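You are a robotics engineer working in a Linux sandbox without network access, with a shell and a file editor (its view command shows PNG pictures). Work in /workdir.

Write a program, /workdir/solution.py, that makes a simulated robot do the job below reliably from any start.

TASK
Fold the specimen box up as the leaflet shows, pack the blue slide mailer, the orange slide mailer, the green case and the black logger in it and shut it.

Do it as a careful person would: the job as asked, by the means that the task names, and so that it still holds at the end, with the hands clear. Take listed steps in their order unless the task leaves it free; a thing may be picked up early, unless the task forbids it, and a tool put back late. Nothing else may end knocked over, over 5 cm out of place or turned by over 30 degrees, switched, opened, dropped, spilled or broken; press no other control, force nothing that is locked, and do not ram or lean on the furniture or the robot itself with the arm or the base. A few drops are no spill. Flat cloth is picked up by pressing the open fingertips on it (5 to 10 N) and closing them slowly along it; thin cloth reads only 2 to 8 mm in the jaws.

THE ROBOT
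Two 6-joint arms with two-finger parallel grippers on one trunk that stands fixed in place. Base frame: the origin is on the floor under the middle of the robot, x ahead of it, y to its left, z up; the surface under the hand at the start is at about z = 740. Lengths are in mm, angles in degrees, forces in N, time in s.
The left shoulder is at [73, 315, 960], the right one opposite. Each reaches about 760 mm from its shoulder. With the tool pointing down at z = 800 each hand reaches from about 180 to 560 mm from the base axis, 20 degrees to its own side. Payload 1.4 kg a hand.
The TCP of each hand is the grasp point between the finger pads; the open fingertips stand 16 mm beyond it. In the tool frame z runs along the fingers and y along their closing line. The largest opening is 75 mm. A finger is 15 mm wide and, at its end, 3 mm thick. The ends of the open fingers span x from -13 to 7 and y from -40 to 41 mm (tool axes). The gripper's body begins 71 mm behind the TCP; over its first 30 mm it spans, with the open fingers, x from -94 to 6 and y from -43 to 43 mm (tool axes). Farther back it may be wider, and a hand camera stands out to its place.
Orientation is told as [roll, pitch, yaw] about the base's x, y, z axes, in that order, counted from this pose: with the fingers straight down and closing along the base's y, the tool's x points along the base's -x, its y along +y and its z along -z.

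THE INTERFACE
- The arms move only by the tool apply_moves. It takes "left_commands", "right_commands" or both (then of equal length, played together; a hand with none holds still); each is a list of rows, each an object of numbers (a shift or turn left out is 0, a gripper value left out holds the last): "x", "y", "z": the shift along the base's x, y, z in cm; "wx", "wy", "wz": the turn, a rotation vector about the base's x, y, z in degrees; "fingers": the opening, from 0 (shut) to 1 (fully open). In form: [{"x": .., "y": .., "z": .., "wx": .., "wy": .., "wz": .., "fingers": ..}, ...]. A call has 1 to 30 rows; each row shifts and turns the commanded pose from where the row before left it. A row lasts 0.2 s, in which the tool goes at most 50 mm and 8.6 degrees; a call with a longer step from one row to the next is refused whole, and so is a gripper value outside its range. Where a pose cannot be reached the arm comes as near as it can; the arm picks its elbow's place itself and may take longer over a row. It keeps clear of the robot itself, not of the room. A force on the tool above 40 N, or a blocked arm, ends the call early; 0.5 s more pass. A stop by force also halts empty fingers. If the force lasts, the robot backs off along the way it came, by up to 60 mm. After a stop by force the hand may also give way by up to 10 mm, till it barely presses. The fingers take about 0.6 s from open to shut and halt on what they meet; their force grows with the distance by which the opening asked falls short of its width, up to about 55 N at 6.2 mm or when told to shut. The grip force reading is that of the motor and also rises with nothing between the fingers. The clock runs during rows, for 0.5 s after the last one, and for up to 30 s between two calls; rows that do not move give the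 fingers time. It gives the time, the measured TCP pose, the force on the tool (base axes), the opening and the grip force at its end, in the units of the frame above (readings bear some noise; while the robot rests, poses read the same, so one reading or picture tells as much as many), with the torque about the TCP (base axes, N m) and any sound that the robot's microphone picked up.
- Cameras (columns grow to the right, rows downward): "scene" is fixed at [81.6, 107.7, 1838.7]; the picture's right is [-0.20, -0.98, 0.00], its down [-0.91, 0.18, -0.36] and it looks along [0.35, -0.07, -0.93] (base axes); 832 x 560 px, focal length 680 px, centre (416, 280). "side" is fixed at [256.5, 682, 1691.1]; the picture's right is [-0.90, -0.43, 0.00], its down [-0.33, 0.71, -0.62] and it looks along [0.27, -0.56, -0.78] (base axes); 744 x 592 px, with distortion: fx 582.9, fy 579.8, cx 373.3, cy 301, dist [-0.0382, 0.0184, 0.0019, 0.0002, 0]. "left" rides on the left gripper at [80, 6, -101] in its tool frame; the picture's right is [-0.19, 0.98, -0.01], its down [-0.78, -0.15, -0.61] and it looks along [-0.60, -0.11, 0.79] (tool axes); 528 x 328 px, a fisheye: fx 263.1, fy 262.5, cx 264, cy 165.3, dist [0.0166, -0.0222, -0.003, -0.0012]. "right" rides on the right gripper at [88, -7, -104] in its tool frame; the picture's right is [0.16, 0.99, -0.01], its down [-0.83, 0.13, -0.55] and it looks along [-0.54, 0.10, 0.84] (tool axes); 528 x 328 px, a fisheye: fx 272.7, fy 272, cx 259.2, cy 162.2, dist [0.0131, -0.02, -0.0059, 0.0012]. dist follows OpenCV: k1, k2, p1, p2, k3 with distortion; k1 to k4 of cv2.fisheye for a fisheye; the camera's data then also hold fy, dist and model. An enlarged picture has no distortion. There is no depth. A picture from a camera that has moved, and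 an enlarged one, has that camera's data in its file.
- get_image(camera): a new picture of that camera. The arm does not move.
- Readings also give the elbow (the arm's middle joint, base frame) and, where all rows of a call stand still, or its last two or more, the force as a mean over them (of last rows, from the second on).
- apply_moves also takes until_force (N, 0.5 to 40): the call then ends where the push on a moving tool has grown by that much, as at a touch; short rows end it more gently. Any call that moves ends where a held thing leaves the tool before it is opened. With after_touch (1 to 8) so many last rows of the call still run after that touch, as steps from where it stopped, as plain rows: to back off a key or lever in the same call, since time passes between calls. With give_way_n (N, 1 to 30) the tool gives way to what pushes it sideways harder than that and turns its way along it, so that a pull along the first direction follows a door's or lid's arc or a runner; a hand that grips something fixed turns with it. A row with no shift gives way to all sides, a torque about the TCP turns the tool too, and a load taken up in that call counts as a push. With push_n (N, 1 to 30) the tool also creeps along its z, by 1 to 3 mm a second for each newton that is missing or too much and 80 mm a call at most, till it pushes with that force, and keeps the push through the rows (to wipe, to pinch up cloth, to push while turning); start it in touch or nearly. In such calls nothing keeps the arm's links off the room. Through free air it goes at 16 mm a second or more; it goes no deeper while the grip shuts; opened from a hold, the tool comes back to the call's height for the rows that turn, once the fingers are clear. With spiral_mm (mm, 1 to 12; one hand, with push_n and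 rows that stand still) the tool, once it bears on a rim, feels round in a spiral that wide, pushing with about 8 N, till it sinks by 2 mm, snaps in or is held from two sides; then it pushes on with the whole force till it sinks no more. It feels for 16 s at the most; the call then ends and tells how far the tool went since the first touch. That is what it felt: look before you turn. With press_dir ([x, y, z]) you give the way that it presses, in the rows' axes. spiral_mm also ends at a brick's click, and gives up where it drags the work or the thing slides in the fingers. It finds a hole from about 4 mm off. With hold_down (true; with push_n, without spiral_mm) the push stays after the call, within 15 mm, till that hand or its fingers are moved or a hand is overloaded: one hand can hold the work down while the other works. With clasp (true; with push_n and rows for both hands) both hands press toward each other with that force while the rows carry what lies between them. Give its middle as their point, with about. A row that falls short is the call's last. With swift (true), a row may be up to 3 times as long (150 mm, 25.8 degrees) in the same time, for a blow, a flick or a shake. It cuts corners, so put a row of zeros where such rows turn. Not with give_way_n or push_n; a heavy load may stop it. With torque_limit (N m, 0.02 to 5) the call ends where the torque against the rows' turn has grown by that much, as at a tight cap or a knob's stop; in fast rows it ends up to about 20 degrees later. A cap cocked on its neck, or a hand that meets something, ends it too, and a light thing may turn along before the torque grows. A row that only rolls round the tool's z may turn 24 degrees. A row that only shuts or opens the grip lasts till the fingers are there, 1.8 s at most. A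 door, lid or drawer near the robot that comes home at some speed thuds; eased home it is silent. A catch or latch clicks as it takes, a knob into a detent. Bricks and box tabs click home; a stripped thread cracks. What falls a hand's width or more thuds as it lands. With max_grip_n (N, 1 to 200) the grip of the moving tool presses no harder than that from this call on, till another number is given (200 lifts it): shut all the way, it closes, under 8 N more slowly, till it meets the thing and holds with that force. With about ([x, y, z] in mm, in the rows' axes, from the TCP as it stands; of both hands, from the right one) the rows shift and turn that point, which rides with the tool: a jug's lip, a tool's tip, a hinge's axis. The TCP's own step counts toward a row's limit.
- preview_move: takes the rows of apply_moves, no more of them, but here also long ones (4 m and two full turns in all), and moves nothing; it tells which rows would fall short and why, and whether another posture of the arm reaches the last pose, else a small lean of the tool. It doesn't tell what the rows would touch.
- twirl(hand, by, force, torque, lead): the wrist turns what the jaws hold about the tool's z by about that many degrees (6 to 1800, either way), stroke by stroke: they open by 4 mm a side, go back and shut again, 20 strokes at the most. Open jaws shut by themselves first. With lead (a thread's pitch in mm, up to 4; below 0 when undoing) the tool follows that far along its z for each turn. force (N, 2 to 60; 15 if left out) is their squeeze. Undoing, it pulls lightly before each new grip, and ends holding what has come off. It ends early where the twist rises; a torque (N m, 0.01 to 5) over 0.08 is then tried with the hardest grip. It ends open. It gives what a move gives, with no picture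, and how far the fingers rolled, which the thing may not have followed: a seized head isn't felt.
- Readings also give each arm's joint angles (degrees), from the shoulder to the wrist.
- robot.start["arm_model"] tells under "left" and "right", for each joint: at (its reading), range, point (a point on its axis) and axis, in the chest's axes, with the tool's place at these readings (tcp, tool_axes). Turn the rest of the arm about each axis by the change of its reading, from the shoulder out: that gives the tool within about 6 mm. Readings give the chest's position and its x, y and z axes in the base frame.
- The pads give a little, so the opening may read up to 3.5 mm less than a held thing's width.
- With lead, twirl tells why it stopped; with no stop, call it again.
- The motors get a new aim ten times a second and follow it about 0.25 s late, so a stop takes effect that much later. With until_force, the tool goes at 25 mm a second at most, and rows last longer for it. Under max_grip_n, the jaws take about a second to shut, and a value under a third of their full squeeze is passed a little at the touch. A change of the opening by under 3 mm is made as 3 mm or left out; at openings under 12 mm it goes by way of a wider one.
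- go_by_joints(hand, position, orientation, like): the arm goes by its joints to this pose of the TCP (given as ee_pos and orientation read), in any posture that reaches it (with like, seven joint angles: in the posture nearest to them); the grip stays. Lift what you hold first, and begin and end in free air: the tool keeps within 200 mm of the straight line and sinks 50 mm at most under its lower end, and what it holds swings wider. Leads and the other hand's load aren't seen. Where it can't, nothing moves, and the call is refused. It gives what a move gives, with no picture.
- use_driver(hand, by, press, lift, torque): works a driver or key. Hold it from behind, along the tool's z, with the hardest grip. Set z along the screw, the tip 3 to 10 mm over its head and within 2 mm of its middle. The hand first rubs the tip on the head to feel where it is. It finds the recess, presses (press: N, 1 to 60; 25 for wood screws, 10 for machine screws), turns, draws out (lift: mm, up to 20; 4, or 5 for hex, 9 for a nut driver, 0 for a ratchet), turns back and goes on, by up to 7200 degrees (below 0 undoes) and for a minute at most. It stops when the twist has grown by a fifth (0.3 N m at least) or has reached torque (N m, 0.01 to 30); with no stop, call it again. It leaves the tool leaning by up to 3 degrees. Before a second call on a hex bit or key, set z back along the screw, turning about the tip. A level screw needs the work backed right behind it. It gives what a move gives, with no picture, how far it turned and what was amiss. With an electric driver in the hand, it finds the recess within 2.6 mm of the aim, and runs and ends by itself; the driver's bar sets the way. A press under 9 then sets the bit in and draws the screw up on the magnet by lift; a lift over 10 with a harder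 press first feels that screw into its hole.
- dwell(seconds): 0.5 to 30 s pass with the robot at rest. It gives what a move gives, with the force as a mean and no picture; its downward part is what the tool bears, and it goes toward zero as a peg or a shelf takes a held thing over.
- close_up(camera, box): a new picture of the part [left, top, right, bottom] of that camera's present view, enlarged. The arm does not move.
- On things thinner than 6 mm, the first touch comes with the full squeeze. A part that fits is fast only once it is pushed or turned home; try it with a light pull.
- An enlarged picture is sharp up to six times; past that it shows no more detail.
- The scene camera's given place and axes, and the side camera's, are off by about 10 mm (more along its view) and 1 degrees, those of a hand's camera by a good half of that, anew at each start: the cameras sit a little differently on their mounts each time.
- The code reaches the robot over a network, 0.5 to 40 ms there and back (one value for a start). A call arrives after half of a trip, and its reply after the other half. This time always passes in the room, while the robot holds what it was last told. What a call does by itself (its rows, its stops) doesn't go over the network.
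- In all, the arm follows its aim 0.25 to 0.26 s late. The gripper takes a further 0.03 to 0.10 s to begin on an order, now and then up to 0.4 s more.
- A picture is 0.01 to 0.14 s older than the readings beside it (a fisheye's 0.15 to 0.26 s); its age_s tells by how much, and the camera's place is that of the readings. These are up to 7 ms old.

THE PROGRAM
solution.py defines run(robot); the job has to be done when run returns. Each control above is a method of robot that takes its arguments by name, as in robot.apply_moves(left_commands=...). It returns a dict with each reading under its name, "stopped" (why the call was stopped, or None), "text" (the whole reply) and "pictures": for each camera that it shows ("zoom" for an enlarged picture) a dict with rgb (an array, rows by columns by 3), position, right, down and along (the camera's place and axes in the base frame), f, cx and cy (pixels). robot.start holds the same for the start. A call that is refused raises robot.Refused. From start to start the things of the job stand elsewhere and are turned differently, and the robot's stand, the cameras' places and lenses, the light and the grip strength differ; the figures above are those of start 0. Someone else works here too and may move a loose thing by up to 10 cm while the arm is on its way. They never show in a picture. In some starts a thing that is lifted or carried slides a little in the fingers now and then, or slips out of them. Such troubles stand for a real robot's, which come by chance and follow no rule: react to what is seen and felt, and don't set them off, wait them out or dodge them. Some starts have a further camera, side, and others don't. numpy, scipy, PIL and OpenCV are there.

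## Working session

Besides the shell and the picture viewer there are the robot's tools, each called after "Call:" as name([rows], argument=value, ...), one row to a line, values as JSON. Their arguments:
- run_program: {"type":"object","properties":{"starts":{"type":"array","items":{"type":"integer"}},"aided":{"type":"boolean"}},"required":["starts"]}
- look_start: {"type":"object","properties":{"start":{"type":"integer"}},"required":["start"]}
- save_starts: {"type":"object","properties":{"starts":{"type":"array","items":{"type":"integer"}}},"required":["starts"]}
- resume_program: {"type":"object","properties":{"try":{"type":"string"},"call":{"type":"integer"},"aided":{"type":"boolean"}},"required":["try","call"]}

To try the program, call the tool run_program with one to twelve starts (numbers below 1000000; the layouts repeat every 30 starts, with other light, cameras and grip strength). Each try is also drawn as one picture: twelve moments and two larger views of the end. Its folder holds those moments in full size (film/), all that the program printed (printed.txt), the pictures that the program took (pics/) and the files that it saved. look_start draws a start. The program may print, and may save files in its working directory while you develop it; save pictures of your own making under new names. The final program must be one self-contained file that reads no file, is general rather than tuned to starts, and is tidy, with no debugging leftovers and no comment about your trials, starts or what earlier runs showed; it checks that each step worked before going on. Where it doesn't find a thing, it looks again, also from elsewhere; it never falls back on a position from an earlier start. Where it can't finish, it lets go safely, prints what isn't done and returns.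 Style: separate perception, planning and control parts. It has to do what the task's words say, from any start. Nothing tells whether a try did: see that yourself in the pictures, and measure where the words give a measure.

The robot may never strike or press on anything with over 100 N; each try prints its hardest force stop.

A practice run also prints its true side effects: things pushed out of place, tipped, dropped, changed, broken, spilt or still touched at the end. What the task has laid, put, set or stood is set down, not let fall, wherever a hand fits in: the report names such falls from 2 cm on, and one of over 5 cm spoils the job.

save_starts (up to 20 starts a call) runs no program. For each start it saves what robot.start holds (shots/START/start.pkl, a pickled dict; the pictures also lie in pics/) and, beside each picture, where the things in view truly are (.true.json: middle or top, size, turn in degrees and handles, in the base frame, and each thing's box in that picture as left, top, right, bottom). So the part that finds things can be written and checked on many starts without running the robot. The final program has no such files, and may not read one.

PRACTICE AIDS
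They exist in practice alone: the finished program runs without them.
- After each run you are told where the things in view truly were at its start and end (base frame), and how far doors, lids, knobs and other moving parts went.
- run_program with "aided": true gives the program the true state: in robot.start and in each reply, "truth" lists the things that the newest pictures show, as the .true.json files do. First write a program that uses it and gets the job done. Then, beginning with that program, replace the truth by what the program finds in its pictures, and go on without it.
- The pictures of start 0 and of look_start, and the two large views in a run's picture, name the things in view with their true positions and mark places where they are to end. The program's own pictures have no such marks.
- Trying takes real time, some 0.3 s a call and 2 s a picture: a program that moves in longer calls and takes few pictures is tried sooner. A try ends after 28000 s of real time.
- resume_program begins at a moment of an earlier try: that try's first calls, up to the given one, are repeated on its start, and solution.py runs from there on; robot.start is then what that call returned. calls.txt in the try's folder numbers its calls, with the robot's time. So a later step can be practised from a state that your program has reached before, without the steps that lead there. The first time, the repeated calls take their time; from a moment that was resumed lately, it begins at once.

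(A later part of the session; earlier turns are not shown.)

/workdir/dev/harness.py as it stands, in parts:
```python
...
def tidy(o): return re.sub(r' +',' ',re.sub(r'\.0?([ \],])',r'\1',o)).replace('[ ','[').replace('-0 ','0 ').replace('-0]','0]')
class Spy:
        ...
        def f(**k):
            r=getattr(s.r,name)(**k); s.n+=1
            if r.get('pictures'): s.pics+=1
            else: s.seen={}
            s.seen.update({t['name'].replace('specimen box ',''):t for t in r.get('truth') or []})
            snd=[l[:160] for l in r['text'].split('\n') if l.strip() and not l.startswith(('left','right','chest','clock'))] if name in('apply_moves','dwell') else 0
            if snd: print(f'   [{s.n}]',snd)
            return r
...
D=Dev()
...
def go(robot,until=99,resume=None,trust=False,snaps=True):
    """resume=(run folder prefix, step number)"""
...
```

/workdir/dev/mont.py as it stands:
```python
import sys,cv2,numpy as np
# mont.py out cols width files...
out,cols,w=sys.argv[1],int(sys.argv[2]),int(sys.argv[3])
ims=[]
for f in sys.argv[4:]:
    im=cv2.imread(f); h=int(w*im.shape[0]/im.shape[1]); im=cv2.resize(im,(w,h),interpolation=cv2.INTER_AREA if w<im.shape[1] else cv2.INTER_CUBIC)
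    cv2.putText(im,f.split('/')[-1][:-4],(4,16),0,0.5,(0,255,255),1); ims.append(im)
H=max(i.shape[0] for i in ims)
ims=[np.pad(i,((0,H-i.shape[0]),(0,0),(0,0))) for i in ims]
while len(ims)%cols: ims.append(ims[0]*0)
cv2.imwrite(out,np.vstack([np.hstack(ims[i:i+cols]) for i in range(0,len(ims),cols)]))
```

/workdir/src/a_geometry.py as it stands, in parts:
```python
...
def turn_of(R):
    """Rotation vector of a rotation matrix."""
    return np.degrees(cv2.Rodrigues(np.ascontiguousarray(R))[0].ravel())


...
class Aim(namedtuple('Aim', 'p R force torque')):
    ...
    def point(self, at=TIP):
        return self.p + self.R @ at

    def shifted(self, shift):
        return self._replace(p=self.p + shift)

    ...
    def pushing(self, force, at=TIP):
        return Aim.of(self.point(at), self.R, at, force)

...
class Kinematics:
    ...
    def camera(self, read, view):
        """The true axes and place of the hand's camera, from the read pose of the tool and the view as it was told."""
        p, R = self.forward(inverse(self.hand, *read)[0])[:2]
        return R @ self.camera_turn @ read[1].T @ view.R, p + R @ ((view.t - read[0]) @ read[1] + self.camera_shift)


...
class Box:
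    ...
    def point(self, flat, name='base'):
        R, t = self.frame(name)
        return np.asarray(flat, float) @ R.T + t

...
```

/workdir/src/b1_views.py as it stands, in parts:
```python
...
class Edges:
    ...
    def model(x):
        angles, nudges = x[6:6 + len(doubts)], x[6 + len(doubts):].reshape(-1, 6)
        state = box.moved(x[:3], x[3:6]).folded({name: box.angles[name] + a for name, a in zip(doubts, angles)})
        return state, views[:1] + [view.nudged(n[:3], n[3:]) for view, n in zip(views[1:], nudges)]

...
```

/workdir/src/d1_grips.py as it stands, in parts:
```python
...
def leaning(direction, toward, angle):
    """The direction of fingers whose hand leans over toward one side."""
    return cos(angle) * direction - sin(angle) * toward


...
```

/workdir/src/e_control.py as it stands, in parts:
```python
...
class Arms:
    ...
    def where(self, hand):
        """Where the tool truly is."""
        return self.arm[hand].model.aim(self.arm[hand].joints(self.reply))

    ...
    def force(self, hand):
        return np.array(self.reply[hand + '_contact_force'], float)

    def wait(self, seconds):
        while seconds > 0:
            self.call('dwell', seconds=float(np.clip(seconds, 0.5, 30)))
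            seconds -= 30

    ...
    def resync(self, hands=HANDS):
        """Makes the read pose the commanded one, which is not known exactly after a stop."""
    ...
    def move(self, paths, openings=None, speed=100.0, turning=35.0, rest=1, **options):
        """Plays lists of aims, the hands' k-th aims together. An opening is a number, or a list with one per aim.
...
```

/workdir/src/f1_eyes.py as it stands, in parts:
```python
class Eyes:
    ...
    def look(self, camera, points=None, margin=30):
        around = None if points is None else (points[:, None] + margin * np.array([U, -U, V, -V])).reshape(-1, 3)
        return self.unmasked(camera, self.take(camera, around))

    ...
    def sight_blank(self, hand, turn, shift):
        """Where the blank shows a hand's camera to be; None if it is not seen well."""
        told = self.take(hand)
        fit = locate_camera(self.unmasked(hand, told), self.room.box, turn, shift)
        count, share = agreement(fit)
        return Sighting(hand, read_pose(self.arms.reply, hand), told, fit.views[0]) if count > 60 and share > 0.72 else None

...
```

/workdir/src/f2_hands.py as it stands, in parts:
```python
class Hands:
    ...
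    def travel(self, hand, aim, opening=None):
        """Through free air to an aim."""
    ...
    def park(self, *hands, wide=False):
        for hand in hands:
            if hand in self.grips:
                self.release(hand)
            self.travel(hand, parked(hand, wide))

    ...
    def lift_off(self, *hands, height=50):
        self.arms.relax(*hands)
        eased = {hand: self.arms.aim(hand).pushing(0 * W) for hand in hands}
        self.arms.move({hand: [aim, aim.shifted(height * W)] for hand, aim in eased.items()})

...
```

```bash
cd /workdir && cat src/b1_views.py; cat dev/o dev/m; cat solution.py; ls runs/047_start3 runs/047_start3/pics | head -60
```

```text
# ======================================================================================
# Perception: pictures, and the box's edges in them
# ======================================================================================

DIRECTIONS = 16                                 # edge directions that are told apart
FULL_CONTRAST = 0.09                            # step in log brightness per pixel that counts as a sure edge


class View:
    """A picture and the camera that took it."""

    def __init__(self, picture):
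        self.R = rot(turn_of(np.stack([picture['right'], picture['down'], picture['along']], 1)))
        self.t = np.array(picture['position'], float)
        self.focal = vec(picture['f'], picture.get('fy', picture['f']))
        self.centre = vec(picture['cx'], picture['cy']) - 0.5
        self.fisheye = picture['dist'] if picture.get('model') == 'fisheye' else None
        self.rgb = np.asarray(picture['rgb'], np.float32)
        self.light = cv2.GaussianBlur(np.log(self.rgb @ np.float32([0.2, 0.4, 0.4]) + 25), (0, 0), 0.8)
        self.free = np.pad(np.ones(np.subtract(self.light.shape, 6), np.uint8), 3)      # 0 where nothing is seen
        self._edge_maps = {}

    def placed(self, R, t):
        view = copy.copy(self)
        view.R, view.t = R, t
        return view

    def nudged(self, turn, shift=0.0, about=None):
        about, R = self.t if about is None else about, rot(turn)
        return self.placed(R @ self.R, about + R @ (self.t - about) + shift)

    def project(self, points):
        local = (points - self.t) @ self.R
        if self.fisheye is None:
            return local[..., :2] / np.maximum(local[..., 2:], 1) * self.focal + self.centre
        radius = np.hypot(local[..., :1], local[..., 1:2]) + 1e-9
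        angle = np.minimum(np.arctan2(radius, local[..., 2:]), 1.45)
        bent = angle * np.polyval([*self.fisheye[::-1], 1], angle ** 2)
        return local[..., :2] / radius * bent * self.focal + self.centre

    def scale(self, points):
        """Pixels per mm."""
        return self.focal[0] / np.linalg.norm(points - self.t, axis=-1)

    def cells(self, pixels):
        """Rows and columns; what lies outside the picture falls on its rim."""
        rows, columns = self.free.shape
        return (np.clip(pixels[..., 1] + 0.5, 0, rows - 1).astype(int), np.clip(pixels[..., 0] + 0.5, 0, columns - 1).astype(int))

    def sees(self, points):
        return self.free[self.cells(self.project(points))] > 0

    def hide(self, posture):
        """Blanks out an arm."""
        centres, radii = posture.balls(whole=True)
        ahead = (centres - self.t) @ self.R[:, 2] > np.maximum(0.3 * np.linalg.norm(centres - self.t, axis=1), 1.6 * radii + 12)
        centres, radii = centres[ahead], radii[ahead]
        margin = 7 if self.fisheye is None else 4
        for (x, y), radius in zip(self.project(centres), (radii + margin) * self.scale(centres)):
            cv2.circle(self.free, (int(x), int(y)), int(radius) + 1, 0, -1)
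        for finger in np.split(posture.fingers, 2):
            if ((finger - self.t) @ self.R[:, 2]).min() > 30:
                cv2.fillConvexPoly(self.free, cv2.convexHull(self.project(finger).astype(np.int32)), 0)

    def colours(self, points):
        """The colours at a grid of points."""
        pixels = self.project(points).astype(np.float32)
        return cv2.remap(self.rgb, pixels[..., 0], pixels[..., 1], cv2.INTER_LINEAR)

    def edge_maps(self, slack):
        """For each direction, how sure it is that an edge with its dark side on the right runs within `slack` pixels."""
        slack = max(1, int(round(slack)))
        if slack not in self._edge_maps:
            gx, gy = (cv2.Sobel(self.light, cv2.CV_32F, *order, scale=1 / 8 / FULL_CONTRAST) * self.free for order in ((1, 0), (0, 1)))
            maps = []
            for angle in np.arange(DIRECTIONS) * 360 / DIRECTIONS:
                c, s = float(cos(angle)), float(sin(angle))
                fall = s * gx - c * gy
                sure = np.clip(np.abs(fall) - 1.5 * np.abs(c * gx + s * gy) - 0.1, 0, 1) * np.where(fall > 0, 1, 0.5).astype(np.float32)
                maps.append(cv2.blur(cv2.dilate(sure, np.ones((slack | 1,) * 2, np.uint8)), (slack + 1 | 1,) * 2))
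            self._edge_maps[slack] = np.array(maps)
        return self._edge_maps[slack]

    def support(self, points, tangents, slack):
        """How well edges in these places (the last but one axis runs over them) agree with the picture."""
        if not points.shape[-2]:
            return np.zeros(points.shape[:-2])
        pixels = self.project(points)
        run = self.project(points + tangents) - pixels
        direction = np.rint(np.arctan2(run[..., 1], run[..., 0]) * (DIRECTIONS / 2 / np.pi)).astype(int) % DIRECTIONS
        cells = self.cells(pixels)
        return ((self.edge_maps(slack)[(direction, *cells)] - 0.25) * self.free[cells]).sum(-1)


def sample_edges(spacing=5.0):
    """Points along all cuts and creases: panel, flat point, way out of the panel, and crease (-1 for a cut)."""
    samples = []
    for index, (name, panel) in enumerate(PANELS.items()):
        sense = np.sign(cv2.contourArea(panel.outline.astype(np.float32), oriented=True))
        loops = [(panel.outline, sense)] + [(slot, s) for slot, s in zip(SLOTS, (1, -1)) if name == 'base']
        joined = [other for other in PANELS if PANELS[other].parent == name or other == name != 'base']
        for loop, sense in loops:
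            for a, b in zip(loop, np.roll(loop, -1, 0)):
                length = np.linalg.norm(b - a)
                out = sense * cross(vec(*b - a, 0), W) / length
                for k in np.linspace(2.5, length - 2.5, int(length / spacing)) / length:
                    point = vec(*a + k * (b - a), 0)
                    creases = [PANEL_NAMES.index(other) for other in joined
                               if abs((point - PANELS[other].hinge) @ PANELS[other].out) < 0.3]
                    samples.append((index, point, out, creases[0] if creases else -1))
    return [np.array(column) for column in zip(*samples)]


PANEL_NAMES = list(PANELS)
PANEL_LOW, PANEL_HIGH = (np.array([pick(panel.outline, 0) for panel in PANELS.values()]) for pick in (np.min, np.max))
EDGE_PANEL, EDGE_POINT, EDGE_OUT, EDGE_CREASE = sample_edges()


class Edges:
    """The edges of the box that a view shows. Their tangents have the darker side on the right."""

    def __init__(self, box, view):
        R, t = box.frames()
        eyes = np.einsum('kji,kj->ki', R, view.t - t)                   # the camera in each panel's flat coordinates
        ray = eyes[EDGE_PANEL] - EDGE_POINT
        ray /= np.linalg.norm(ray, axis=1, keepdims=True)
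        face = np.where(ray[:, 2:] > 0, 1, -1)
        bend = np.where(EDGE_CREASE < 0, 0, np.array(list(box.angles.values()))[EDGE_CREASE])
        corner = EDGE_POINT + face * CARD * (W - np.tan(np.radians(np.clip(bend, -90, 90) / 2))[:, None] * EDGE_OUT)
        shows = (EDGE_CREASE < 0) | (np.abs(bend) > 25)
        end_on = (EDGE_CREASE < 0) & ((ray * EDGE_OUT).sum(1) > 0.75)   # both rims of these cuts show
        run = np.linalg.det(box.R) * face * np.cross(W, EDGE_OUT)
        self.panel = np.r_[EDGE_PANEL[shows], EDGE_PANEL[end_on]]
        self.flat = np.r_[corner[shows], (EDGE_POINT - face * CARD * W)[end_on]]
        points = self.points(box)
        keep = view.sees(points)
        local = (points[None, keep] - t[:, None]) @ R
        share = local[..., 2] / (local[..., 2] - eyes[:, None, 2] + 1e-9)
        hit = local[..., :2] + share[..., None] * (eyes[:, None, :2] - local[..., :2])
        inside = ((hit > PANEL_LOW[:, None] + 0.5) & (hit < PANEL_HIGH[:, None] - 0.5)).all(-1)
        own = np.arange(len(R))[:, None] == self.panel[keep]
        keep[keep] = ~(inside & (share > 0) & (share < 1) & ~own).any(0)
        self.panel, self.flat = self.panel[keep], self.flat[keep]
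        self.where = points[keep]
        self.tangents = np.einsum('nij,nj->ni', R[self.panel], np.r_[run[shows], -run[end_on]][keep])

    def points(self, box):
        R, t = box.frames()
        return np.einsum('nij,nj->ni', R[self.panel], self.flat) + t[self.panel]

    def match(self, view, reach):
        """Looks across every edge, up to `reach` mm, for the likeliest step in brightness."""
        pixels, scale = view.project(self.where), view.scale(self.where)
        run = view.project(self.where + self.tangents) - pixels
        self.normals = run[:, ::-1] * (-1, 1) / (np.linalg.norm(run, axis=1, keepdims=True) + 1e-9)
        span = np.clip(reach * scale, 1.5, 30)[:, None]
        offsets = np.arange(-np.ceil(span.max(initial=1)) - 1, np.ceil(span.max(initial=1)) + 1.1, 0.5)
        line = pixels[:, None] + offsets[:, None] * self.normals[:, None]
        light = map_coordinates(view.light, [line[..., 1], line[..., 0]], order=1, mode='nearest')
        fall = (light[:, :-2] - light[:, 2:]) / FULL_CONTRAST
        step = np.abs(np.diff(np.exp(light), axis=1))
        step = step[:, 1:] + step[:, :-1]
        before, here, after, offsets = step[:, :-2], step[:, 1:-1], step[:, 2:], offsets[2:-2]
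        sure = (np.sqrt(np.minimum(np.abs(fall), 2)) * np.where(fall > 0, 1, 0.5) * (np.abs(fall) > 0.2))[:, 1:-1]
        sure *= (here > before) & (here >= after) & (view.free[view.cells(line[:, 2:-2])] > 0) & (np.abs(offsets) <= span)
        best = np.arange(len(sure)), np.argmax(sure * (1 - 0.5 * (offsets / span) ** 2), axis=1)
        between = 0.25 * (before - after)[best] / np.minimum((before - 2 * here + after)[best], -1e-6)
        self.found = pixels + (offsets[best[1]] + np.clip(between, -0.5, 0.5))[:, None] * self.normals
        self.sure, self.noise = np.minimum(sure[best], 1), np.hypot(0.35, 0.3 * scale)
        self.spread = np.maximum(span[:, 0] / 5 / self.noise, 1.2)
        return self

    def misses(self, box, view):
        """Distances to the matched steps, in units of their noise."""
        return ((view.project(self.points(box)) - self.found) * self.normals).sum(1) / self.noise


Fit = namedtuple('Fit', 'box views edges agree information')


def fit_edges(model, doubts, reaches):
    """Lays the box's edges on those of the pictures.

    `model` makes the box and the views from unknowns that are expected within `doubts` of zero.
    """
    x, doubts = np.zeros(len(doubts)), np.asarray(doubts, float)
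    for reach in reaches:
        box, views = model(x)
        edges = [Edges(box, view).match(view, reach) for view in views]

        def misses(values):
            state, cameras = model(values)
            return np.concatenate([e.misses(state, view) for e, view in zip(edges, cameras)])

        sure, spread = (np.concatenate([getattr(e, name) for e in edges]) for name in ('sure', 'spread'))
        miss = misses(x)
        slopes = np.stack([(misses(x + 0.02 * step) - miss) / 0.02 for step in np.eye(len(x))], 1)
        step = np.zeros(len(x))
        for width in (4, 2, 1, 1, 1, 1):
            weights = 0.1 * sure / (1 + ((miss + slopes @ step) / (width * spread)) ** 2) ** 1.5
            information = slopes.T @ (slopes * weights[:, None])
            step = -np.linalg.solve(information + np.diag(doubts ** -2), slopes.T @ (weights * miss) + x / doubts ** 2)
        x += step
    return Fit(*model(x), edges, sure * (np.abs(misses(x)) < 2.5), information)


def search_pose(box, views, shift, turn, step):
    """The pose on the table, within a shift and a turn of the given one, that the pictures support best."""
    shifts = grid((shift, step), (shift, step), (0, 1))
    seen = [Edges(box, view) for view in views]
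    radius = max(np.linalg.norm(e.where - box.t, axis=1).max(initial=100) for e in seen)
    best, most = box, -np.inf
    for (angle,) in grid((turn, np.degrees(1.4 * step / radius))):
        R, support = rot(angle * W), 0
        for view, e in zip(views, seen):
            some = slice(None, None, 1 + len(e.where) * len(shifts) // 150000)
            points = (e.where[some] - box.t) @ R.T + box.t + shifts[:, None]
            support = support + some.step * view.support(points, e.tangents[some] @ R.T, 1.5 * step * view.scale(box.t))
        if support.max() > most:
            best, most = box.moved(shifts[support.argmax()], angle * W), support.max()
    return best, most


def locate_camera(view, box, turn, shift):
    """The true pose of a camera that sees the box, if it is within about a turn and a shift of the given one."""
    edges = Edges(box, view)
    if turn > 1.5:
        turns = grid(*[(turn, 1.5)] * 3)
        undo = np.array([rot(t) for t in turns])
        support = view.support((edges.where - view.t)[::3] @ undo + view.t, edges.tangents[::3] @ undo, 0.04 * view.focal[0])
        view = view.nudged(turns[support.argmax()])
    return fit_edges(lambda x: (box, [view.nudged(x[:3], x[3:], box.t)]), [turn] * 3 + [shift] * 3, (16, 16, 10, 10, 6, 4, 2.5))


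def branch(name):
    """A panel and all that hang on it."""
    return [name] + [other for child in PANELS if PANELS[child].parent == name for other in branch(child)]


def search_fold(box, views, seen, name, span):
    """The angle of one crease, within a span of the given one, that the pictures support best."""
    panel, turns = PANELS[name], grid((span, 1.5))[:, 0]
    hinge, axis = box.point(panel.hinge, name), cross(box.way(panel.out, name), box.way(W, name))
    swings = np.array([rot(turn * axis).T for turn in turns])
    support = -3 * (turns / span) ** 2
    for view, e in zip(views, seen):
        some = np.isin(e.panel, [PANEL_NAMES.index(other) for other in branch(name)])
        points = (e.points(box)[some] - hinge) @ swings + hinge
        support += view.support(points, e.tangents[some] @ swings, 3 * view.scale(box.t))
    return box.folded({name: box.angles[name] + turns[support.argmax()]})


def search_any_fold(box, views, name):
    """Like `search_fold`, for a crease of which nothing is known."""
    def support(state):
        return sum(view.support(e.where, e.tangents, 4.5 * view.scale(box.t)) for view in views for e in [Edges(state, view)])

    best = max((box.folded({name: angle}) for angle in range(-8, 122, 4)), key=support)
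    return best if support(best) > support(box) + 3 else box


def fit_box(box, views, doubts):
    """Fits the pose and the doubted angles. The first view is trusted; the others may be a little off."""
    def model(x):
        angles, nudges = x[6:6 + len(doubts)], x[6 + len(doubts):].reshape(-1, 6)
        state = box.moved(x[:3], x[3:6]).folded({name: box.angles[name] + a for name, a in zip(doubts, angles)})
        return state, views[:1] + [view.nudged(n[:3], n[3:]) for view, n in zip(views[1:], nudges)]

    return fit_edges(model, [4, 4, 0.4, 0.3, 0.3, 2, *doubts.values()] + [0.4, 0.4, 0.4, 1.5, 1.5, 1.5] * len(views[1:]), (6, 4, 3, 2))


def agreement(fit, names=PANELS):
    """How many points on the edges of these panels are in sight, and what share of them was found."""
    some = np.isin(np.concatenate([e.panel for e in fit.edges]), [PANEL_NAMES.index(name) for name in names])
    return some.sum(), fit.agree[some].sum() / max(some.sum(), 1)


def track(box, views, doubts):
    """The state of the box near an expected one; `doubts` tells how far each angle may be off."""
    box = search_pose(box, views[:1], 15, 5, 2.5)[0]
    seen = [Edges(box, view) for view in views]
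    for name in 2 * [name for name in doubts if doubts[name] > 3]:
        box = search_fold(box, views, seen, name, 2 * doubts[name])
    fit = fit_box(box, views, doubts)
    lost = [name for name in doubts for count, share in [agreement(fit, [name])] if doubts[name] > 3 and count > 8 and share < 0.25]
    box = fit.box
    for name in lost:
        box = search_any_fold(box, fit.views, name)
    return fit if box is fit.box else fit_box(box, views, doubts)


Sighting = namedtuple('Sighting', 'hand read told found')       # a hand camera's view as told, and as found from the box


def calibrate(box, sightings):
    """The errors of both arms, and the shift and turn that bring the box to where it truly is."""
    doubts = np.r_[20, 20, 20, 1.5, Kinematics.DOUBTS, Kinematics.DOUBTS]

    def unpack(x):
        x = x * doubts
        return {hand: Kinematics(hand, errors) for hand, errors in zip(HANDS, np.split(x[4:], 2))}, x[:3], x[3] * W

    def misses(x):
        models, shift, turn = unpack(x)
        rows = []
        for hand, read, told, found in sightings:
            R, t = models[hand].camera(read, told)
            found, ahead = found.nudged(turn, shift, box.t), np.linalg.norm(box.t - found.t) * 0.6 * W
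            rows += [(found.t + found.R @ ahead - t - R @ ahead) / 0.5, turn_of(found.R @ R.T) / 0.12]
        rows = np.concatenate(rows)
        return np.r_[3 * np.arcsinh(rows / 3), x]

    return unpack(least_squares(misses, np.zeros(len(doubts)), ftol=1e-3).x)
#!/bin/bash
# o RUN [start] [grep pattern]
for d in $(ls -dv /workdir/runs/$1_start${2:-*}); do echo "##### $(basename $d)"; grep -v '^ *~*\^*~*$' $d/out.txt | grep -E "${3:-.}" | cut -c1-260; done
#!/bin/bash
# m run cols width n1 n2 ... : montage of the n-th pictures of a run (as counted by the harness)
d=$(ls -d /workdir/runs/$1_* | head -1); c=$2; w=$3; shift 3; all=($(ls $d/pics/*.png | grep -v /000_)); f=""
if [ $# -eq 0 ]; then f=${all[@]}; else for n in "$@"; do f="$f ${all[$((n-1))]}"; done; fi
rm -f /workdir/pics/m.png; python3 /workdir/dev/mont.py /workdir/pics/m.png $c $w $f
import sys; sys.path.insert(0,'/workdir/dev')
from harness import *
def run(robot):
    go(robot,until=1,resume=('046_start3',1))
    job=D.job; f=job.folder; hands,arms,hand=job.hands,job.arms,f.lid; arms.resync()
    hands.press(f.front, f.pressing(f.front, vec(124, 0, 0), 35), 20); job.eyes.see(); box=job.room.box
    for down,push,tilt,lean in [(2.5,7,6,20),(2.5,7,6,20),(5,7,6,20),(5,10,6,20),(5,7,15,20),(5,7,0,20),(5,7,6,5),(5,7,15,5),(5,7,25,5)]:
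        def pad_at(angle, overlap=0.0, push=0.0, lift=0.0, gap=0.0):
            edge = box.tipped('far side', angle).point(vec(-142.3, 5, -CARD), 'near side')
            R = tool_axes(box.way(leaning(leaning(-W, -U, tilt), V, lean)), box.way(V))
            at = TIP + vec(6, -np.sign(R[:, 1] @ box.way(U)) * 75 / 2, 0)
            return Aim.of(edge + overlap * R[:, 2] - gap * box.way(U), R, at, box.way(vec(push, 0, lift)))
        o=f'{down,push,tilt,lean}'
        def tell():
            e=arms.where(hand).point()-arms.aim(hand).point(); T=arms.robot.seen
            return f" e{e[::2].round(1)}F{arms.force(hand)[::2].round()} z{T['right side']['centre'][2]-735:.0f}"
        try:
            hands.travel(hand, pad_at(0, -40, gap=14), FULL_OPENING)
            arms.move({hand: [pad_at(0, -5, gap=14), pad_at(0, 1, 0, -down, gap=14)]}, speed=40); o+=tell()
            arms.move({hand: [pad_at(0, 1, 2, -down), pad_at(0, 1, push, -down*.8)]}, speed=40); o+=tell()
            job.eyes.look(hand,np.array([box.point(vec(-142,5,0))]),40)
            for A in ((2,),(4,),(6,8)):
                arms.move({hand:[pad_at(a,1,push-1,.13*a) for a in A]}); o+=tell()
            arms.move({hand:[pad_at(1,1,3,0),pad_at(1,1,0,0,gap=14),pad_at(0,-40,gap=14)]})
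        except Trouble as t: o+=str(t)
        print(tidy(o))
runs/047_start3:
calls.txt
film
film.png
hist.pkl
out.txt
pics
printed.txt
see0170.pkl
solution.py

runs/047_start3/pics:
195_zoom.json
195_zoom.png
200_zoom.json
200_zoom.png
201_left.json
201_left.png
202_zoom.json
202_zoom.png
207_zoom.json
207_zoom.png
214_zoom.json
214_zoom.png
222_zoom.json
222_zoom.png
229_zoom.json
229_zoom.png
238_zoom.json
238_zoom.png
246_zoom.json
246_zoom.png
257_zoom.json
257_zoom.png
```

```bash
cd /workdir && cat runs/047_start3/out.txt | cut -c1-260; python3 dev/mont.py pics/m.png 3 520 runs/047_start3/pics/200_zoom.png runs/047_start3/pics/207_zoom.png runs/047_start3/pics/222_zoom.png runs/047_start3/pics/238_zoom.png runs/047_start3/pics/246_zoom.png runs/047_start3/pics/202_zoom.png
```

```text
== 1 fold up the side walls: call 163 (0s real)
[170|294s|p3] see: 672/0.98 v3 ERR [-3 1] -0.8 tilt 0 fw=5!0
(2.5, 7, 6, 20) e[-1.6 -3.7]F[0 1] z0 e[46.2 10.1]F[0 0] z0 e[45.8 15.7]F[0 -2] z0 e[44.8 16.5]F[0 0] z0 e[44.2 18.7]F[0 -1] z0
(2.5, 7, 6, 20) e[-1.8 -3.1]F[0 1] z0 e[43.4 9.3]F[0 -1] z0 e[44.1 18.1]F[1 -1] z0 e[43.8 17.8]F[0 -2] z0 e[43.8 17.8]F[1 -1] z0
(5, 7, 6, 20) e[-5.8 -9.1]F[-1 1] z0 e[43 6.9]F[-1 0] z0 e[44.6 17.2]F[0 -1] z0 e[44.2 17.4]F[0 0] z0 e[43.7 18.7]F[0 0] z0
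(5, 10, 6, 20) e[-3.2 -7.6]F[1 0] z0 e[63.4 15.6]F[0 0] z0 e[65 27.5]F[0 0] z0 e[65 28.7]F[0 0] z0 e[64.3 29.6]F[1 -1] z0
(5, 7, 15, 20) e[-7.2 -9.5]F[0 -1] z0 e[34 7]F[-1 0] z0 e[38.9 19.7]F[0 0] z0 e[39.3 20.7]F[1 -1] z0 e[39.5 21.6]F[1 -1] z0
(5, 7, 0, 20) e[-3.6 -8.4]F[0 0] z0 e[45.3 3.9]F[0 0] z0 e[46 13.2]F[-1 0] z0 e[46.2 14.1]F[0 0] z0 e[43.6 14.7]F[0 0] z0
(5, 7, 6, 5)a move ended early: out of reach
(5, 7, 15, 5) e[-3.7 -10.6]F[0 -1] z0 e[34.6 4.1]F[-1 0] z0 e[34.1 13.8]F[1 -2] z0a move ended early: out of reach
(5, 7, 25, 5)a move ended early: out of reach
```

View /workdir/pics/m.png

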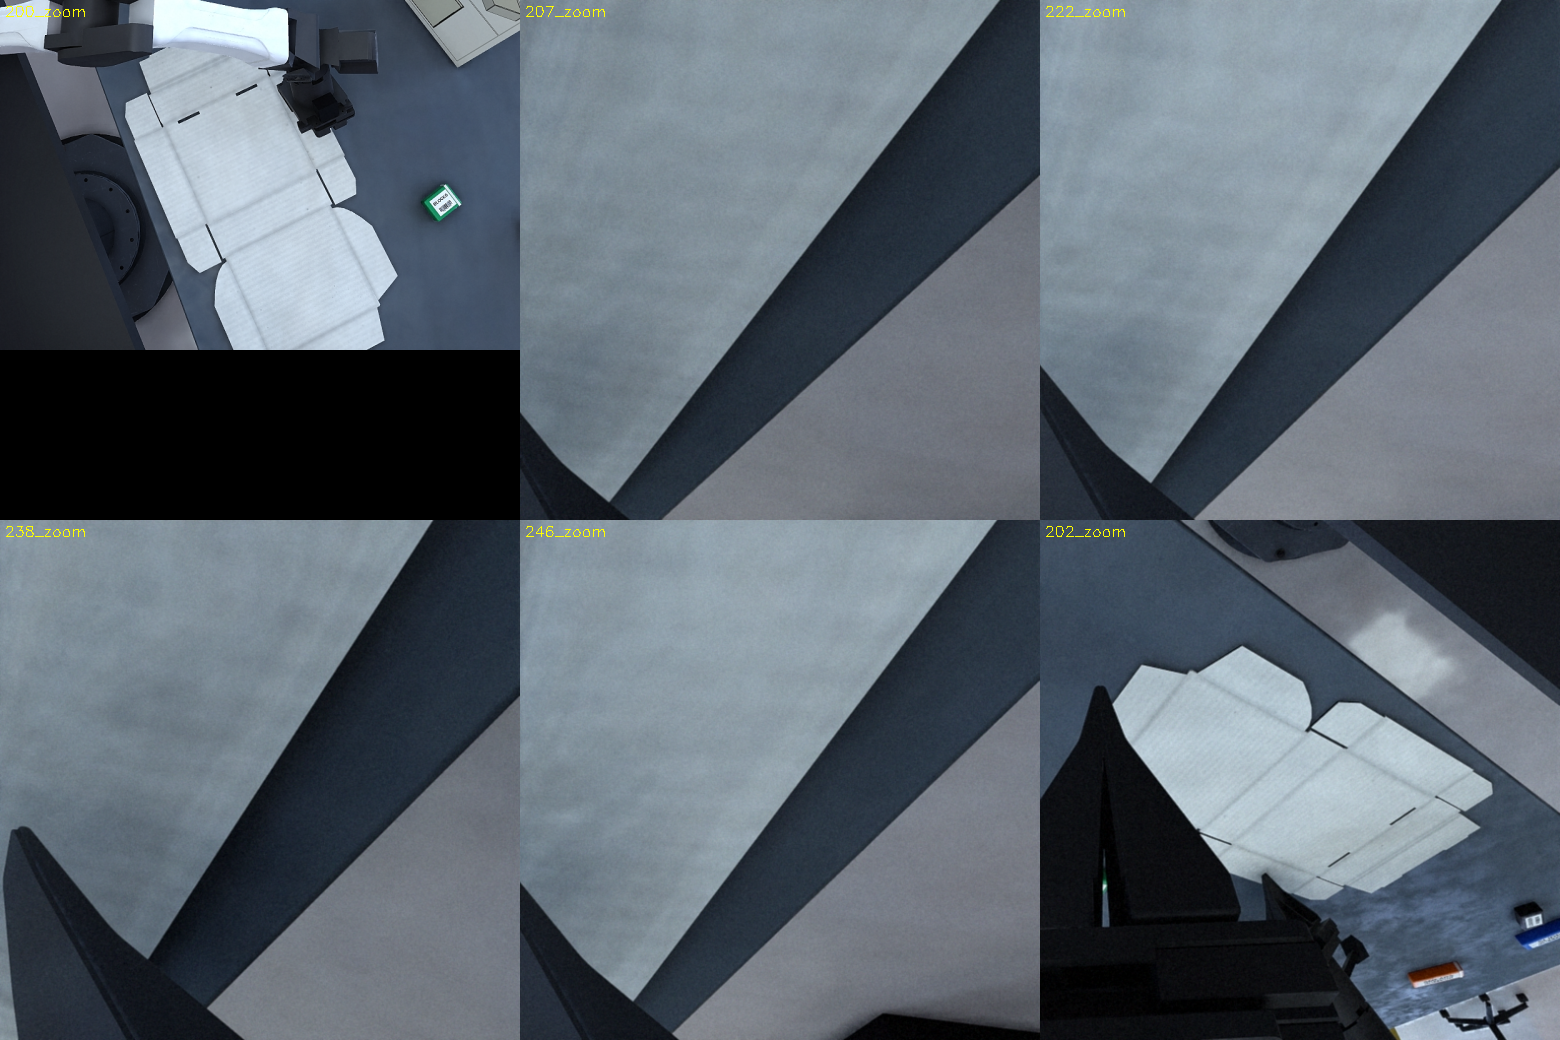

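```bash
cd /workdir && dev/o 046; cat dev/lib.py; sed -n 1,60p dev/see.py
```

```text
##### 046_start3
[83|144s|p29] see: 1111/0.79 v3
box [495 268 734] gauge [1 1 -1] 0.5 edge 236 home 395 lid right items [3 0 0] [3 -1 0] [-4 2 0] [1 0 1]
== 0 bring the blank into reach: call 84 (140s real)
[95|166s|p35] gripped: |r e[-3 4 -3] F[0 0 1] g34
[100|173s|p36] set down: |r e[-3 -4 -2] F[-1 0 2] g34
[107|184s|p39] see: 910/0.97 v3
[118|210s|p43] see: 585/0.10 v3 ERR [56 76] -18.1 tilt 0 moved [1 -8] 3 front=112!0 back=118!0 fbe=6? fw=-5? ns=-14!0 nfe=95!0 nbe=121!0 nw=-12?
[122|210s|p47] see: 987/0.99 v3
[133|236s|p51] see: 1119/0.13 v3 ERR [14 104] -12.1 tilt 0 moved [-16 16] -4 front=107!0 back=21? lid=-12!0 flap=-6!0 ns=-10!0 nbe=-17? nw=8!0
[137|236s|p55] see: 948/1.00 v3 ERR [-1 1] -0.3 tilt 0 moved [-3 -3] 1
[148|261s|p59] see: 1004/0.23 v3 ERR [0 63] -0.8 tilt 0 moved [-4 -15] 1 front=-9!0 ridge=-12!0 inner=-4!0 ffe=100? fbe=6? fw=-14!0 nfe=46!0 nw=-8!0
[152|261s|p63] see: 933/1.00 v3 ERR [-2 2] -0.5 tilt 0
[163|285s|p67] see: 922/0.99 v3 ERR [-2 1] -0.8 tilt 0 moved [-4 -17] 1
== 1 fold up the side walls: call 163 (290s real)
[169|304s|p68] lift: off[3 -1] 1 |l e[-7 0 -3] F[0 2 22] g0 |r e[24 4 9] F[0 0 -1] g65
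[171|306s|p69] lift: off[3 -1] 1 |l e[-7 0 -3] F[0 0 21] g0 |r e[23 -2 5] F[0 1 0] g30
Trying to fold up the side walls: the blank slipped off the finger.
[173|308s|p70] trouble: off[3 -1] 1 |l e[-7 0 -3] F[0 0 21] g0 |r e[21 1 1] F[0 0 0] g0
[183|324s|p73] see: 936/1.00 v3 ERR [-3 2] -0.8 tilt 0 moved [-4 2] 1
[189|343s|p74] lift: off[14 -2] 1 t28 back=8 fs=28 ns=5 |l e[-6 2 -3] F[-1 0 24] g0 |r e[1 -2 0] F[-3 -1 0] g64
[191|345s|p75] lift: off[36 0] 0 t50 back=18 fs=49 ns=11 |l e[-6 2 -3] F[-1 0 23] g0 |r e[-14 -8 0] F[-5 0 2] g30
[194|363s|p76] pinched: off[5 -1] 0 t50 ns=33 |l e[-6 2 -3] F[0 1 20] g0 |r e[5 -4 0] F[-2 0 2] g2
[200|376s|p77] down: off[16 3] 2 back=3 fs=23 ns=77 |r e[8 3 7] F[1 0 2] g2
[202|379s|p78] over: off[11 7] 2 ns=143 nfe=-11 nbe=-11 |r e[7 5 11] F[0 -1 4] g3
[207|416s|p79] near: off[13 9] 0 ns=84 nfe=-8 nbe=-9 |r e[8 10 8] F[1 0 2] g2
[210|416s|p82] see: 692/0.87 v3 ERR [-3 2] -0.2 tilt 0 moved [10 10] -1 fs=22 ns=85 nfe=-8 nbe=-2!-9 nw=5!0
[218|433s|p83] far pinched: off[2 -2] 1 fs=88 |l e[-1 -1 0] F[1 0 3] g3
[220|436s|p84] over: off[3 -7] 0 t2 fs=144 ffe=-12 fbe=-13 |l e[2 -6 9] F[-1 1 4] g4
[226|473s|p85] far: off[3 -5] 1 fs=89 |l e[0 2 -4] F[0 0 0] g30
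[230|477s|p88] see: 1115/0.79 v3 ERR [-3 2] -0.1 tilt 0 inner=4!0 fs=87? ffe=-14? fbe=-14? ns=86?
== 2 fold in the front ears: call 230 (525s real)
"""loads all src parts into one namespace"""
import glob
for _f in sorted(glob.glob('/workdir/src/*.py')): exec(compile(open(_f).read(),_f,'exec'),globals())
np.set_printoptions(precision=1,suppress=True,linewidth=200)
from lib import *
import pickle,time,json
def load(s,run='044'): return pickle.load(open(f'/workdir/runs/{run}_start{s}/log.pkl','rb'))
def postures(last): return [Posture(forward(h,inverse(h,*read_pose(last,h))[0]),last[h+"_grip_width"]) for h in HANDS]
def view_of(e):
    v=View(list(e['reply']['pictures'].values())[0])
    for P in postures(e['last']): v.hide(P)
    return v
def true_box(truth):
    b=[t for t in truth if t['name']=='specimen box'][0]; c=vec(*b['centre']); yaw=b['yaw']
    ys=[wrap(heading(vec(*t['centre'])-c)-(90 if t['name'].endswith(('lid','flap')) else -90)-yaw) for t in truth if t['name'].endswith(('lid','flap','inner wall'))]
    return Box(rot((yaw+(np.mean(ys) if ys else 0))*W),c)
def overlay(v,box=None,e=None,agree=None):
    im=np.clip(v.rgb[...,::-1],0,255).astype(np.uint8).copy(); im[v.free==0]=im[v.free==0]*0.6+np.array([90,0,0])
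    if box is not None:
        e=e or Edges(box,v)
        for k,p in enumerate(v.project(e.points(box))): cv2.circle(im,(int(p[0]*8),int(p[1]*8)),8,(0,255,0) if agree is None or agree[k]>.3 else (0,0,255),-1,cv2.LINE_AA,3)
    return im
def sheet(ims,cols=4,w=480,path='/workdir/pics/m.png'):
    h=int(w*ims[0].shape[0]/ims[0].shape[1]); ims=[cv2.resize(i,(w,h),interpolation=cv2.INTER_AREA) for i in ims]
    while len(ims)%cols: ims.append(0*ims[0])
    cv2.imwrite(path,np.vstack([np.hstack(ims[i:i+cols]) for i in range(0,len(ims),cols)]))
def start_view(s):
    st=pickle.load(open(f'/workdir/shots/{s}/start.pkl','rb')); o=pickle.load(open('/workdir/pics/starts.pkl','rb'))[s]
    v=View(st['pictures']['scene']).placed(o['R'],o['t'])
    for P in postures(st): v.hide(P)
    return v,Box(*o['tb']),o['items']
ALL=[*range(30),*range(30,620,31)]
```

```bash
cd /workdir && cat > solution.py <<'E'
import sys; sys.path.insert(0,'/workdir/dev')
from harness import *
def run(robot):
    go(robot,until=1,resume=('046_start3',1))
    job=D.job; f=job.folder; hands,arms,eyes=job.hands,job.arms,job.eyes; arms.resync(); box=job.room.box
    for hand in HANDS:
        m=arms.arm[hand].model; print(hand,m.zeros,m.sag,m.camera_shift,turn_of(m.camera_turn),m.shift,turn_of(m.tilt))
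    log=[]
    for hand in (f.lid,f.front):
      end=V if hand==f.lid else -V
      for u,opening in ((-115,0),(-95,75),(0,0),(100,0)):
        try:
            aim=box.aim(vec(u,5,CARD),leaning(-W,end,20),end,at=TIP+6*U)
            hands.travel(hand,aim.shifted(50*W),opening); arms.wait(.5)
            o=f'{hand} {u} {opening}'
            s=eyes.sight_blank(hand,4,15)
            if s:
                R,t=arms.arm[hand].model.camera(s.read,s.told); a=arms.where(hand); tip=s.found.t+s.found.R@R.T@(a.point()-t)
                o+=f' cam {(s.found.t-t).round(1)} {turn_of(s.found.R@R.T).round(1)} tip {(tip-a.point()).round(1)}'
            for F in (0,3,6,9):
                arms.move({hand:[aim.pushing(-F*W)]},speed=40,rest=2)
                o+=f" |{F} e{(arms.where(hand).point()-aim.point()).round(1)} F{arms.force(hand)[2]:.1f}"
            eyes.look(hand)
            hands.lift_off(hand)
        except Trouble as t: o+=str(t)
        print(tidy(o))
      hands.park(hand)
E
```

```text
(no output)
```

Call:
resume_program(try="046_start3", call=163, aided=true)

```text
start 3: the program ran to its end; ended at 388 s after 76 calls; force stops 0; side effects: none; picture: runs/048_start3/film.png
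truly, at the start (base frame, mm): specimen box middle [494.0, 267.0, 735.0], turned 148.0 degrees; blue slide mailer middle [421.0, 572.0, 742.0], turned 172.0 degrees; specimen box inside top [494.0, 265.0, 736.0], turned 148.0 degrees; orange slide mailer middle [615.0, 538.0, 742.0], turned 150.0 degrees; green case middle [413.0, -144.0, 743.0], turned 61.0 degrees; black logger middle [406.0, 480.0, 741.0], turned -114.0 degrees; specimen box lid flap middle [334.0, 5.0, 735.0], turned to 0.0 degrees (shut 90.0, open 0.0); specimen box right lid wing middle [292.0, 141.0, 735.0], turned to 0.0 degrees (shut 90.0, open 0.0); specimen box lid middle [385.0, 88.0, 735.0], turned to 0.0 degrees (shut 90.0, open 0.0); specimen box left lid wing middle [474.0, 30.0, 735.0], turned to 0.0 degrees (shut 90.0, open 0.0); specimen box right back ear middle [339.0, 237.0, 735.0], turned to 0.0 degrees (shut 90.0, open 0.0); specimen box right front ear middle [451.0, 420.0, 735.0], turned to -0.0 degrees (shut 90.0, open 0.0); specimen box right side middle [395.0, 328.0, 735.0], turned to 0.0 degrees (shut 90.0, open 0.0); specimen box back wall middle [438.0, 175.0, 735.0], turned to -0.0 degrees (shut 90.0, open 0.0); specimen box left back ear middle [538.0, 115.0, 735.0], turned to 0.0 degrees (shut 90.0, open 0.0); specimen box front wall middle [551.0, 358.0, 735.0], turned to -0.0 degrees (shut 90.0, open 0.0)
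truly, at the end (base frame, mm): specimen box middle [397.0, 2.0, 735.0], turned 180.0 degrees; blue slide mailer middle [421.0, 572.0, 742.0], turned 172.0 degrees; specimen box inside top [397.0, 0.0, 736.0], turned 180.0 degrees; orange slide mailer middle [615.0, 538.0, 742.0], turned 150.0 degrees; green case middle [634.0, -199.0, 743.0], turned 10.0 degrees; black logger middle [406.0, 480.0, 741.0], turned -114.0 degrees; specimen box lid flap middle [396.0, -305.0, 735.0], turned to 0.0 degrees (shut 90.0, open 0.0); specimen box right lid wing middle [289.0, -210.0, 735.0], turned to 0.0 degrees (shut 90.0, open 0.0); specimen box lid middle [396.0, -208.0, 735.0], turned to -0.0 degrees (shut 90.0, open 0.0); specimen box inner wall middle [398.0, 166.0, 735.0], turned to -0.0 degrees (shut 90.0, open 0.0); specimen box right front ear middle [281.0, 110.0, 735.0], turned to 0.0 degrees (shut 90.0, open 0.0); specimen box wall top middle [398.0, 138.0, 735.0], turned to 0.1 degrees (shut 90.0, open 0.0); specimen box right back ear middle [280.0, -104.0, 735.0], turned to 0.0 degrees (shut 90.0, open 0.0); specimen box left lid wing middle [503.0, -211.0, 735.0], turned to 0.0 degrees (shut 90.0, open 0.0); specimen box front wall middle [398.0, 109.0, 735.0], turned to 0.0 degrees (shut 90.0, open 0.0); specimen box back wall middle [397.0, -106.0, 735.0], turned to 0.0 degrees (shut 90.0, open 0.0)
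truly, parts that move: specimen box lid flap turns from 90 (shut) to 0 (open) degrees: 0 at the start, 0 to 0 on the way, 0 at the end; specimen box right lid wing turns from 90 (shut) to 0 (open) degrees: 0 at the start, 0 to 0 on the way, 0 at the end; specimen box lid turns from 90 (shut) to 0 (open) degrees: 0 at the start, 0 to 0 on the way, -0 at the end; specimen box left lid wing turns from 90 (shut) to 0 (open) degrees: 0 at the start, 0 to 0 on the way, 0 at the end; specimen box right back ear turns from 90 (shut) to 0 (open) degrees: 0 at the start, 0 to 0 on the way, 0 at the end; specimen box right front ear turns from 90 (shut) to 0 (open) degrees: -0 at the start, -0 to -0 on the way, 0 at the end; specimen box right side turns from 90 (shut) to 0 (open) degrees: 0 at the start, 0 to 0 on the way, 0 at the end; specimen box back wall turns from 90 (shut) to 0 (open) degrees: -0 at the start, -0 to -0 on the way, 0 at the end
```

```bash
cd /workdir && dev/o 048
```

```text
##### 048_start3
== 1 fold up the side walls: call 163 (0s real)
left [0.4 0.2 0.3 0.  1.  0.6] 0.05859500526920163 [-4.7  5.7  7.1] [-0.3 -0.4 -0.2] [11.9  1.3 -1.9] [ 0.  -0.6  0. ]
right [ 0.5 -0.4  0.4 -0.9  1.3  2.3] 0.06524938773228507 [-2.1  0.2  1.1] [-0.5  0.2  0.1] [-0.  -6.3 -0.7] [-0.3 -0.1  0. ]
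right -115 0 cam [1.7 1 0.8] [-0.1 -0.2 -0.1] tip [2.1 0.9 0.6] |0 e[-2.2 0.1 -0.6] F1.7 |3 e[-2.9 0.3 -0.9] F3.7 |6 e[-2.6 -0.6 -1.1] F6.3 |9 e[-2.7 -1 -1.5] F9.2
right -95 75 cam [0.1 2.2 0.7] [0 -0.2 0 ] tip [0.4 2.2 0.6] |0 e[0.2 -1.5 -0.5] F1.2 |3 e[0.2 -1.9 -0.9] F2.8 |6 e[-1 -1.6 -1.5] F7.2 |9 e[0 -2.9 -1.7] F9.7
right 0 0 cam [-0.1 2.2 0.7] [-0.1 -0.1 0.1] tip [-0.1 2 0.4] |0 e[0.4 -2.4 -0.3] F2.2 |3 e[0.1 -2.9 -0.8] F3 |6 e[-0.3 -3.1 -1.2] F6.9 |9 e[-0.6 -3.3 -2 ] F11.3
right 100 0 cam [-0.9 2.4 0.8] [-0.1 -0.1 0.1] tip [-1 2.2 0.6] |0 e[1.2 -1.6 0 ] F1.1 |3 e[1.2 -2.4 -0.7] F5.3 |6 e[1.1 -2.7 -1.5] F6.4 |9 e[0.8 -2.7 -2.2] F10.4
left -115 0 cam [2.6 2 0.2] [0.4 -0.1 0.1] tip [2.9 2.6 -0.6] |0 e[-2.5 -0.8 0.4] F-0.2 |3 e[-2.8 -0.3 -0.6] F3.7 |6 e[-2.9 0.1 -0.9] F6.1 |9 e[-4 0.1 -1.3] F10.1
left -95 75 cam [0.5 -0.5 -0.3] [0.4 -0.2 0 ] tip [0.8 0.1 -1.1] |0 e[-0.7 1.5 0.7] F0.9 |3 e[-2.5 1.4 -0.6] F4.6 |6 e[-1.6 2.5 -1 ] F6.1 |9 e[-2.2 2.6 -1.6] F10.3
left 0 0 cam [0.8 0.1 -0.2] [0.5 0 0 ] tip [0.8 0.8 -1.1] |0 e[0.6 1.1 1.3] F1.2 |3 e[-0.7 1.2 -0.4] F3.9 |6 e[-0.5 1.8 -1 ] F7.1 |9 e[-1 2.1 -1.4] F9.9
left 100 0 cam [0.8 1.5 0.1] [0.6 0.1 0 ] tip [0.8 2.4 -1.1] |0 e[-0.6 0 1.3] F-0.9 |3 e[-1.2 -0.2 -0.1] F2.7 |6 e[-1.1 0.5 -0.8] F6.7 |9 e[-1.2 0.7 -1.4] F9.8
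```

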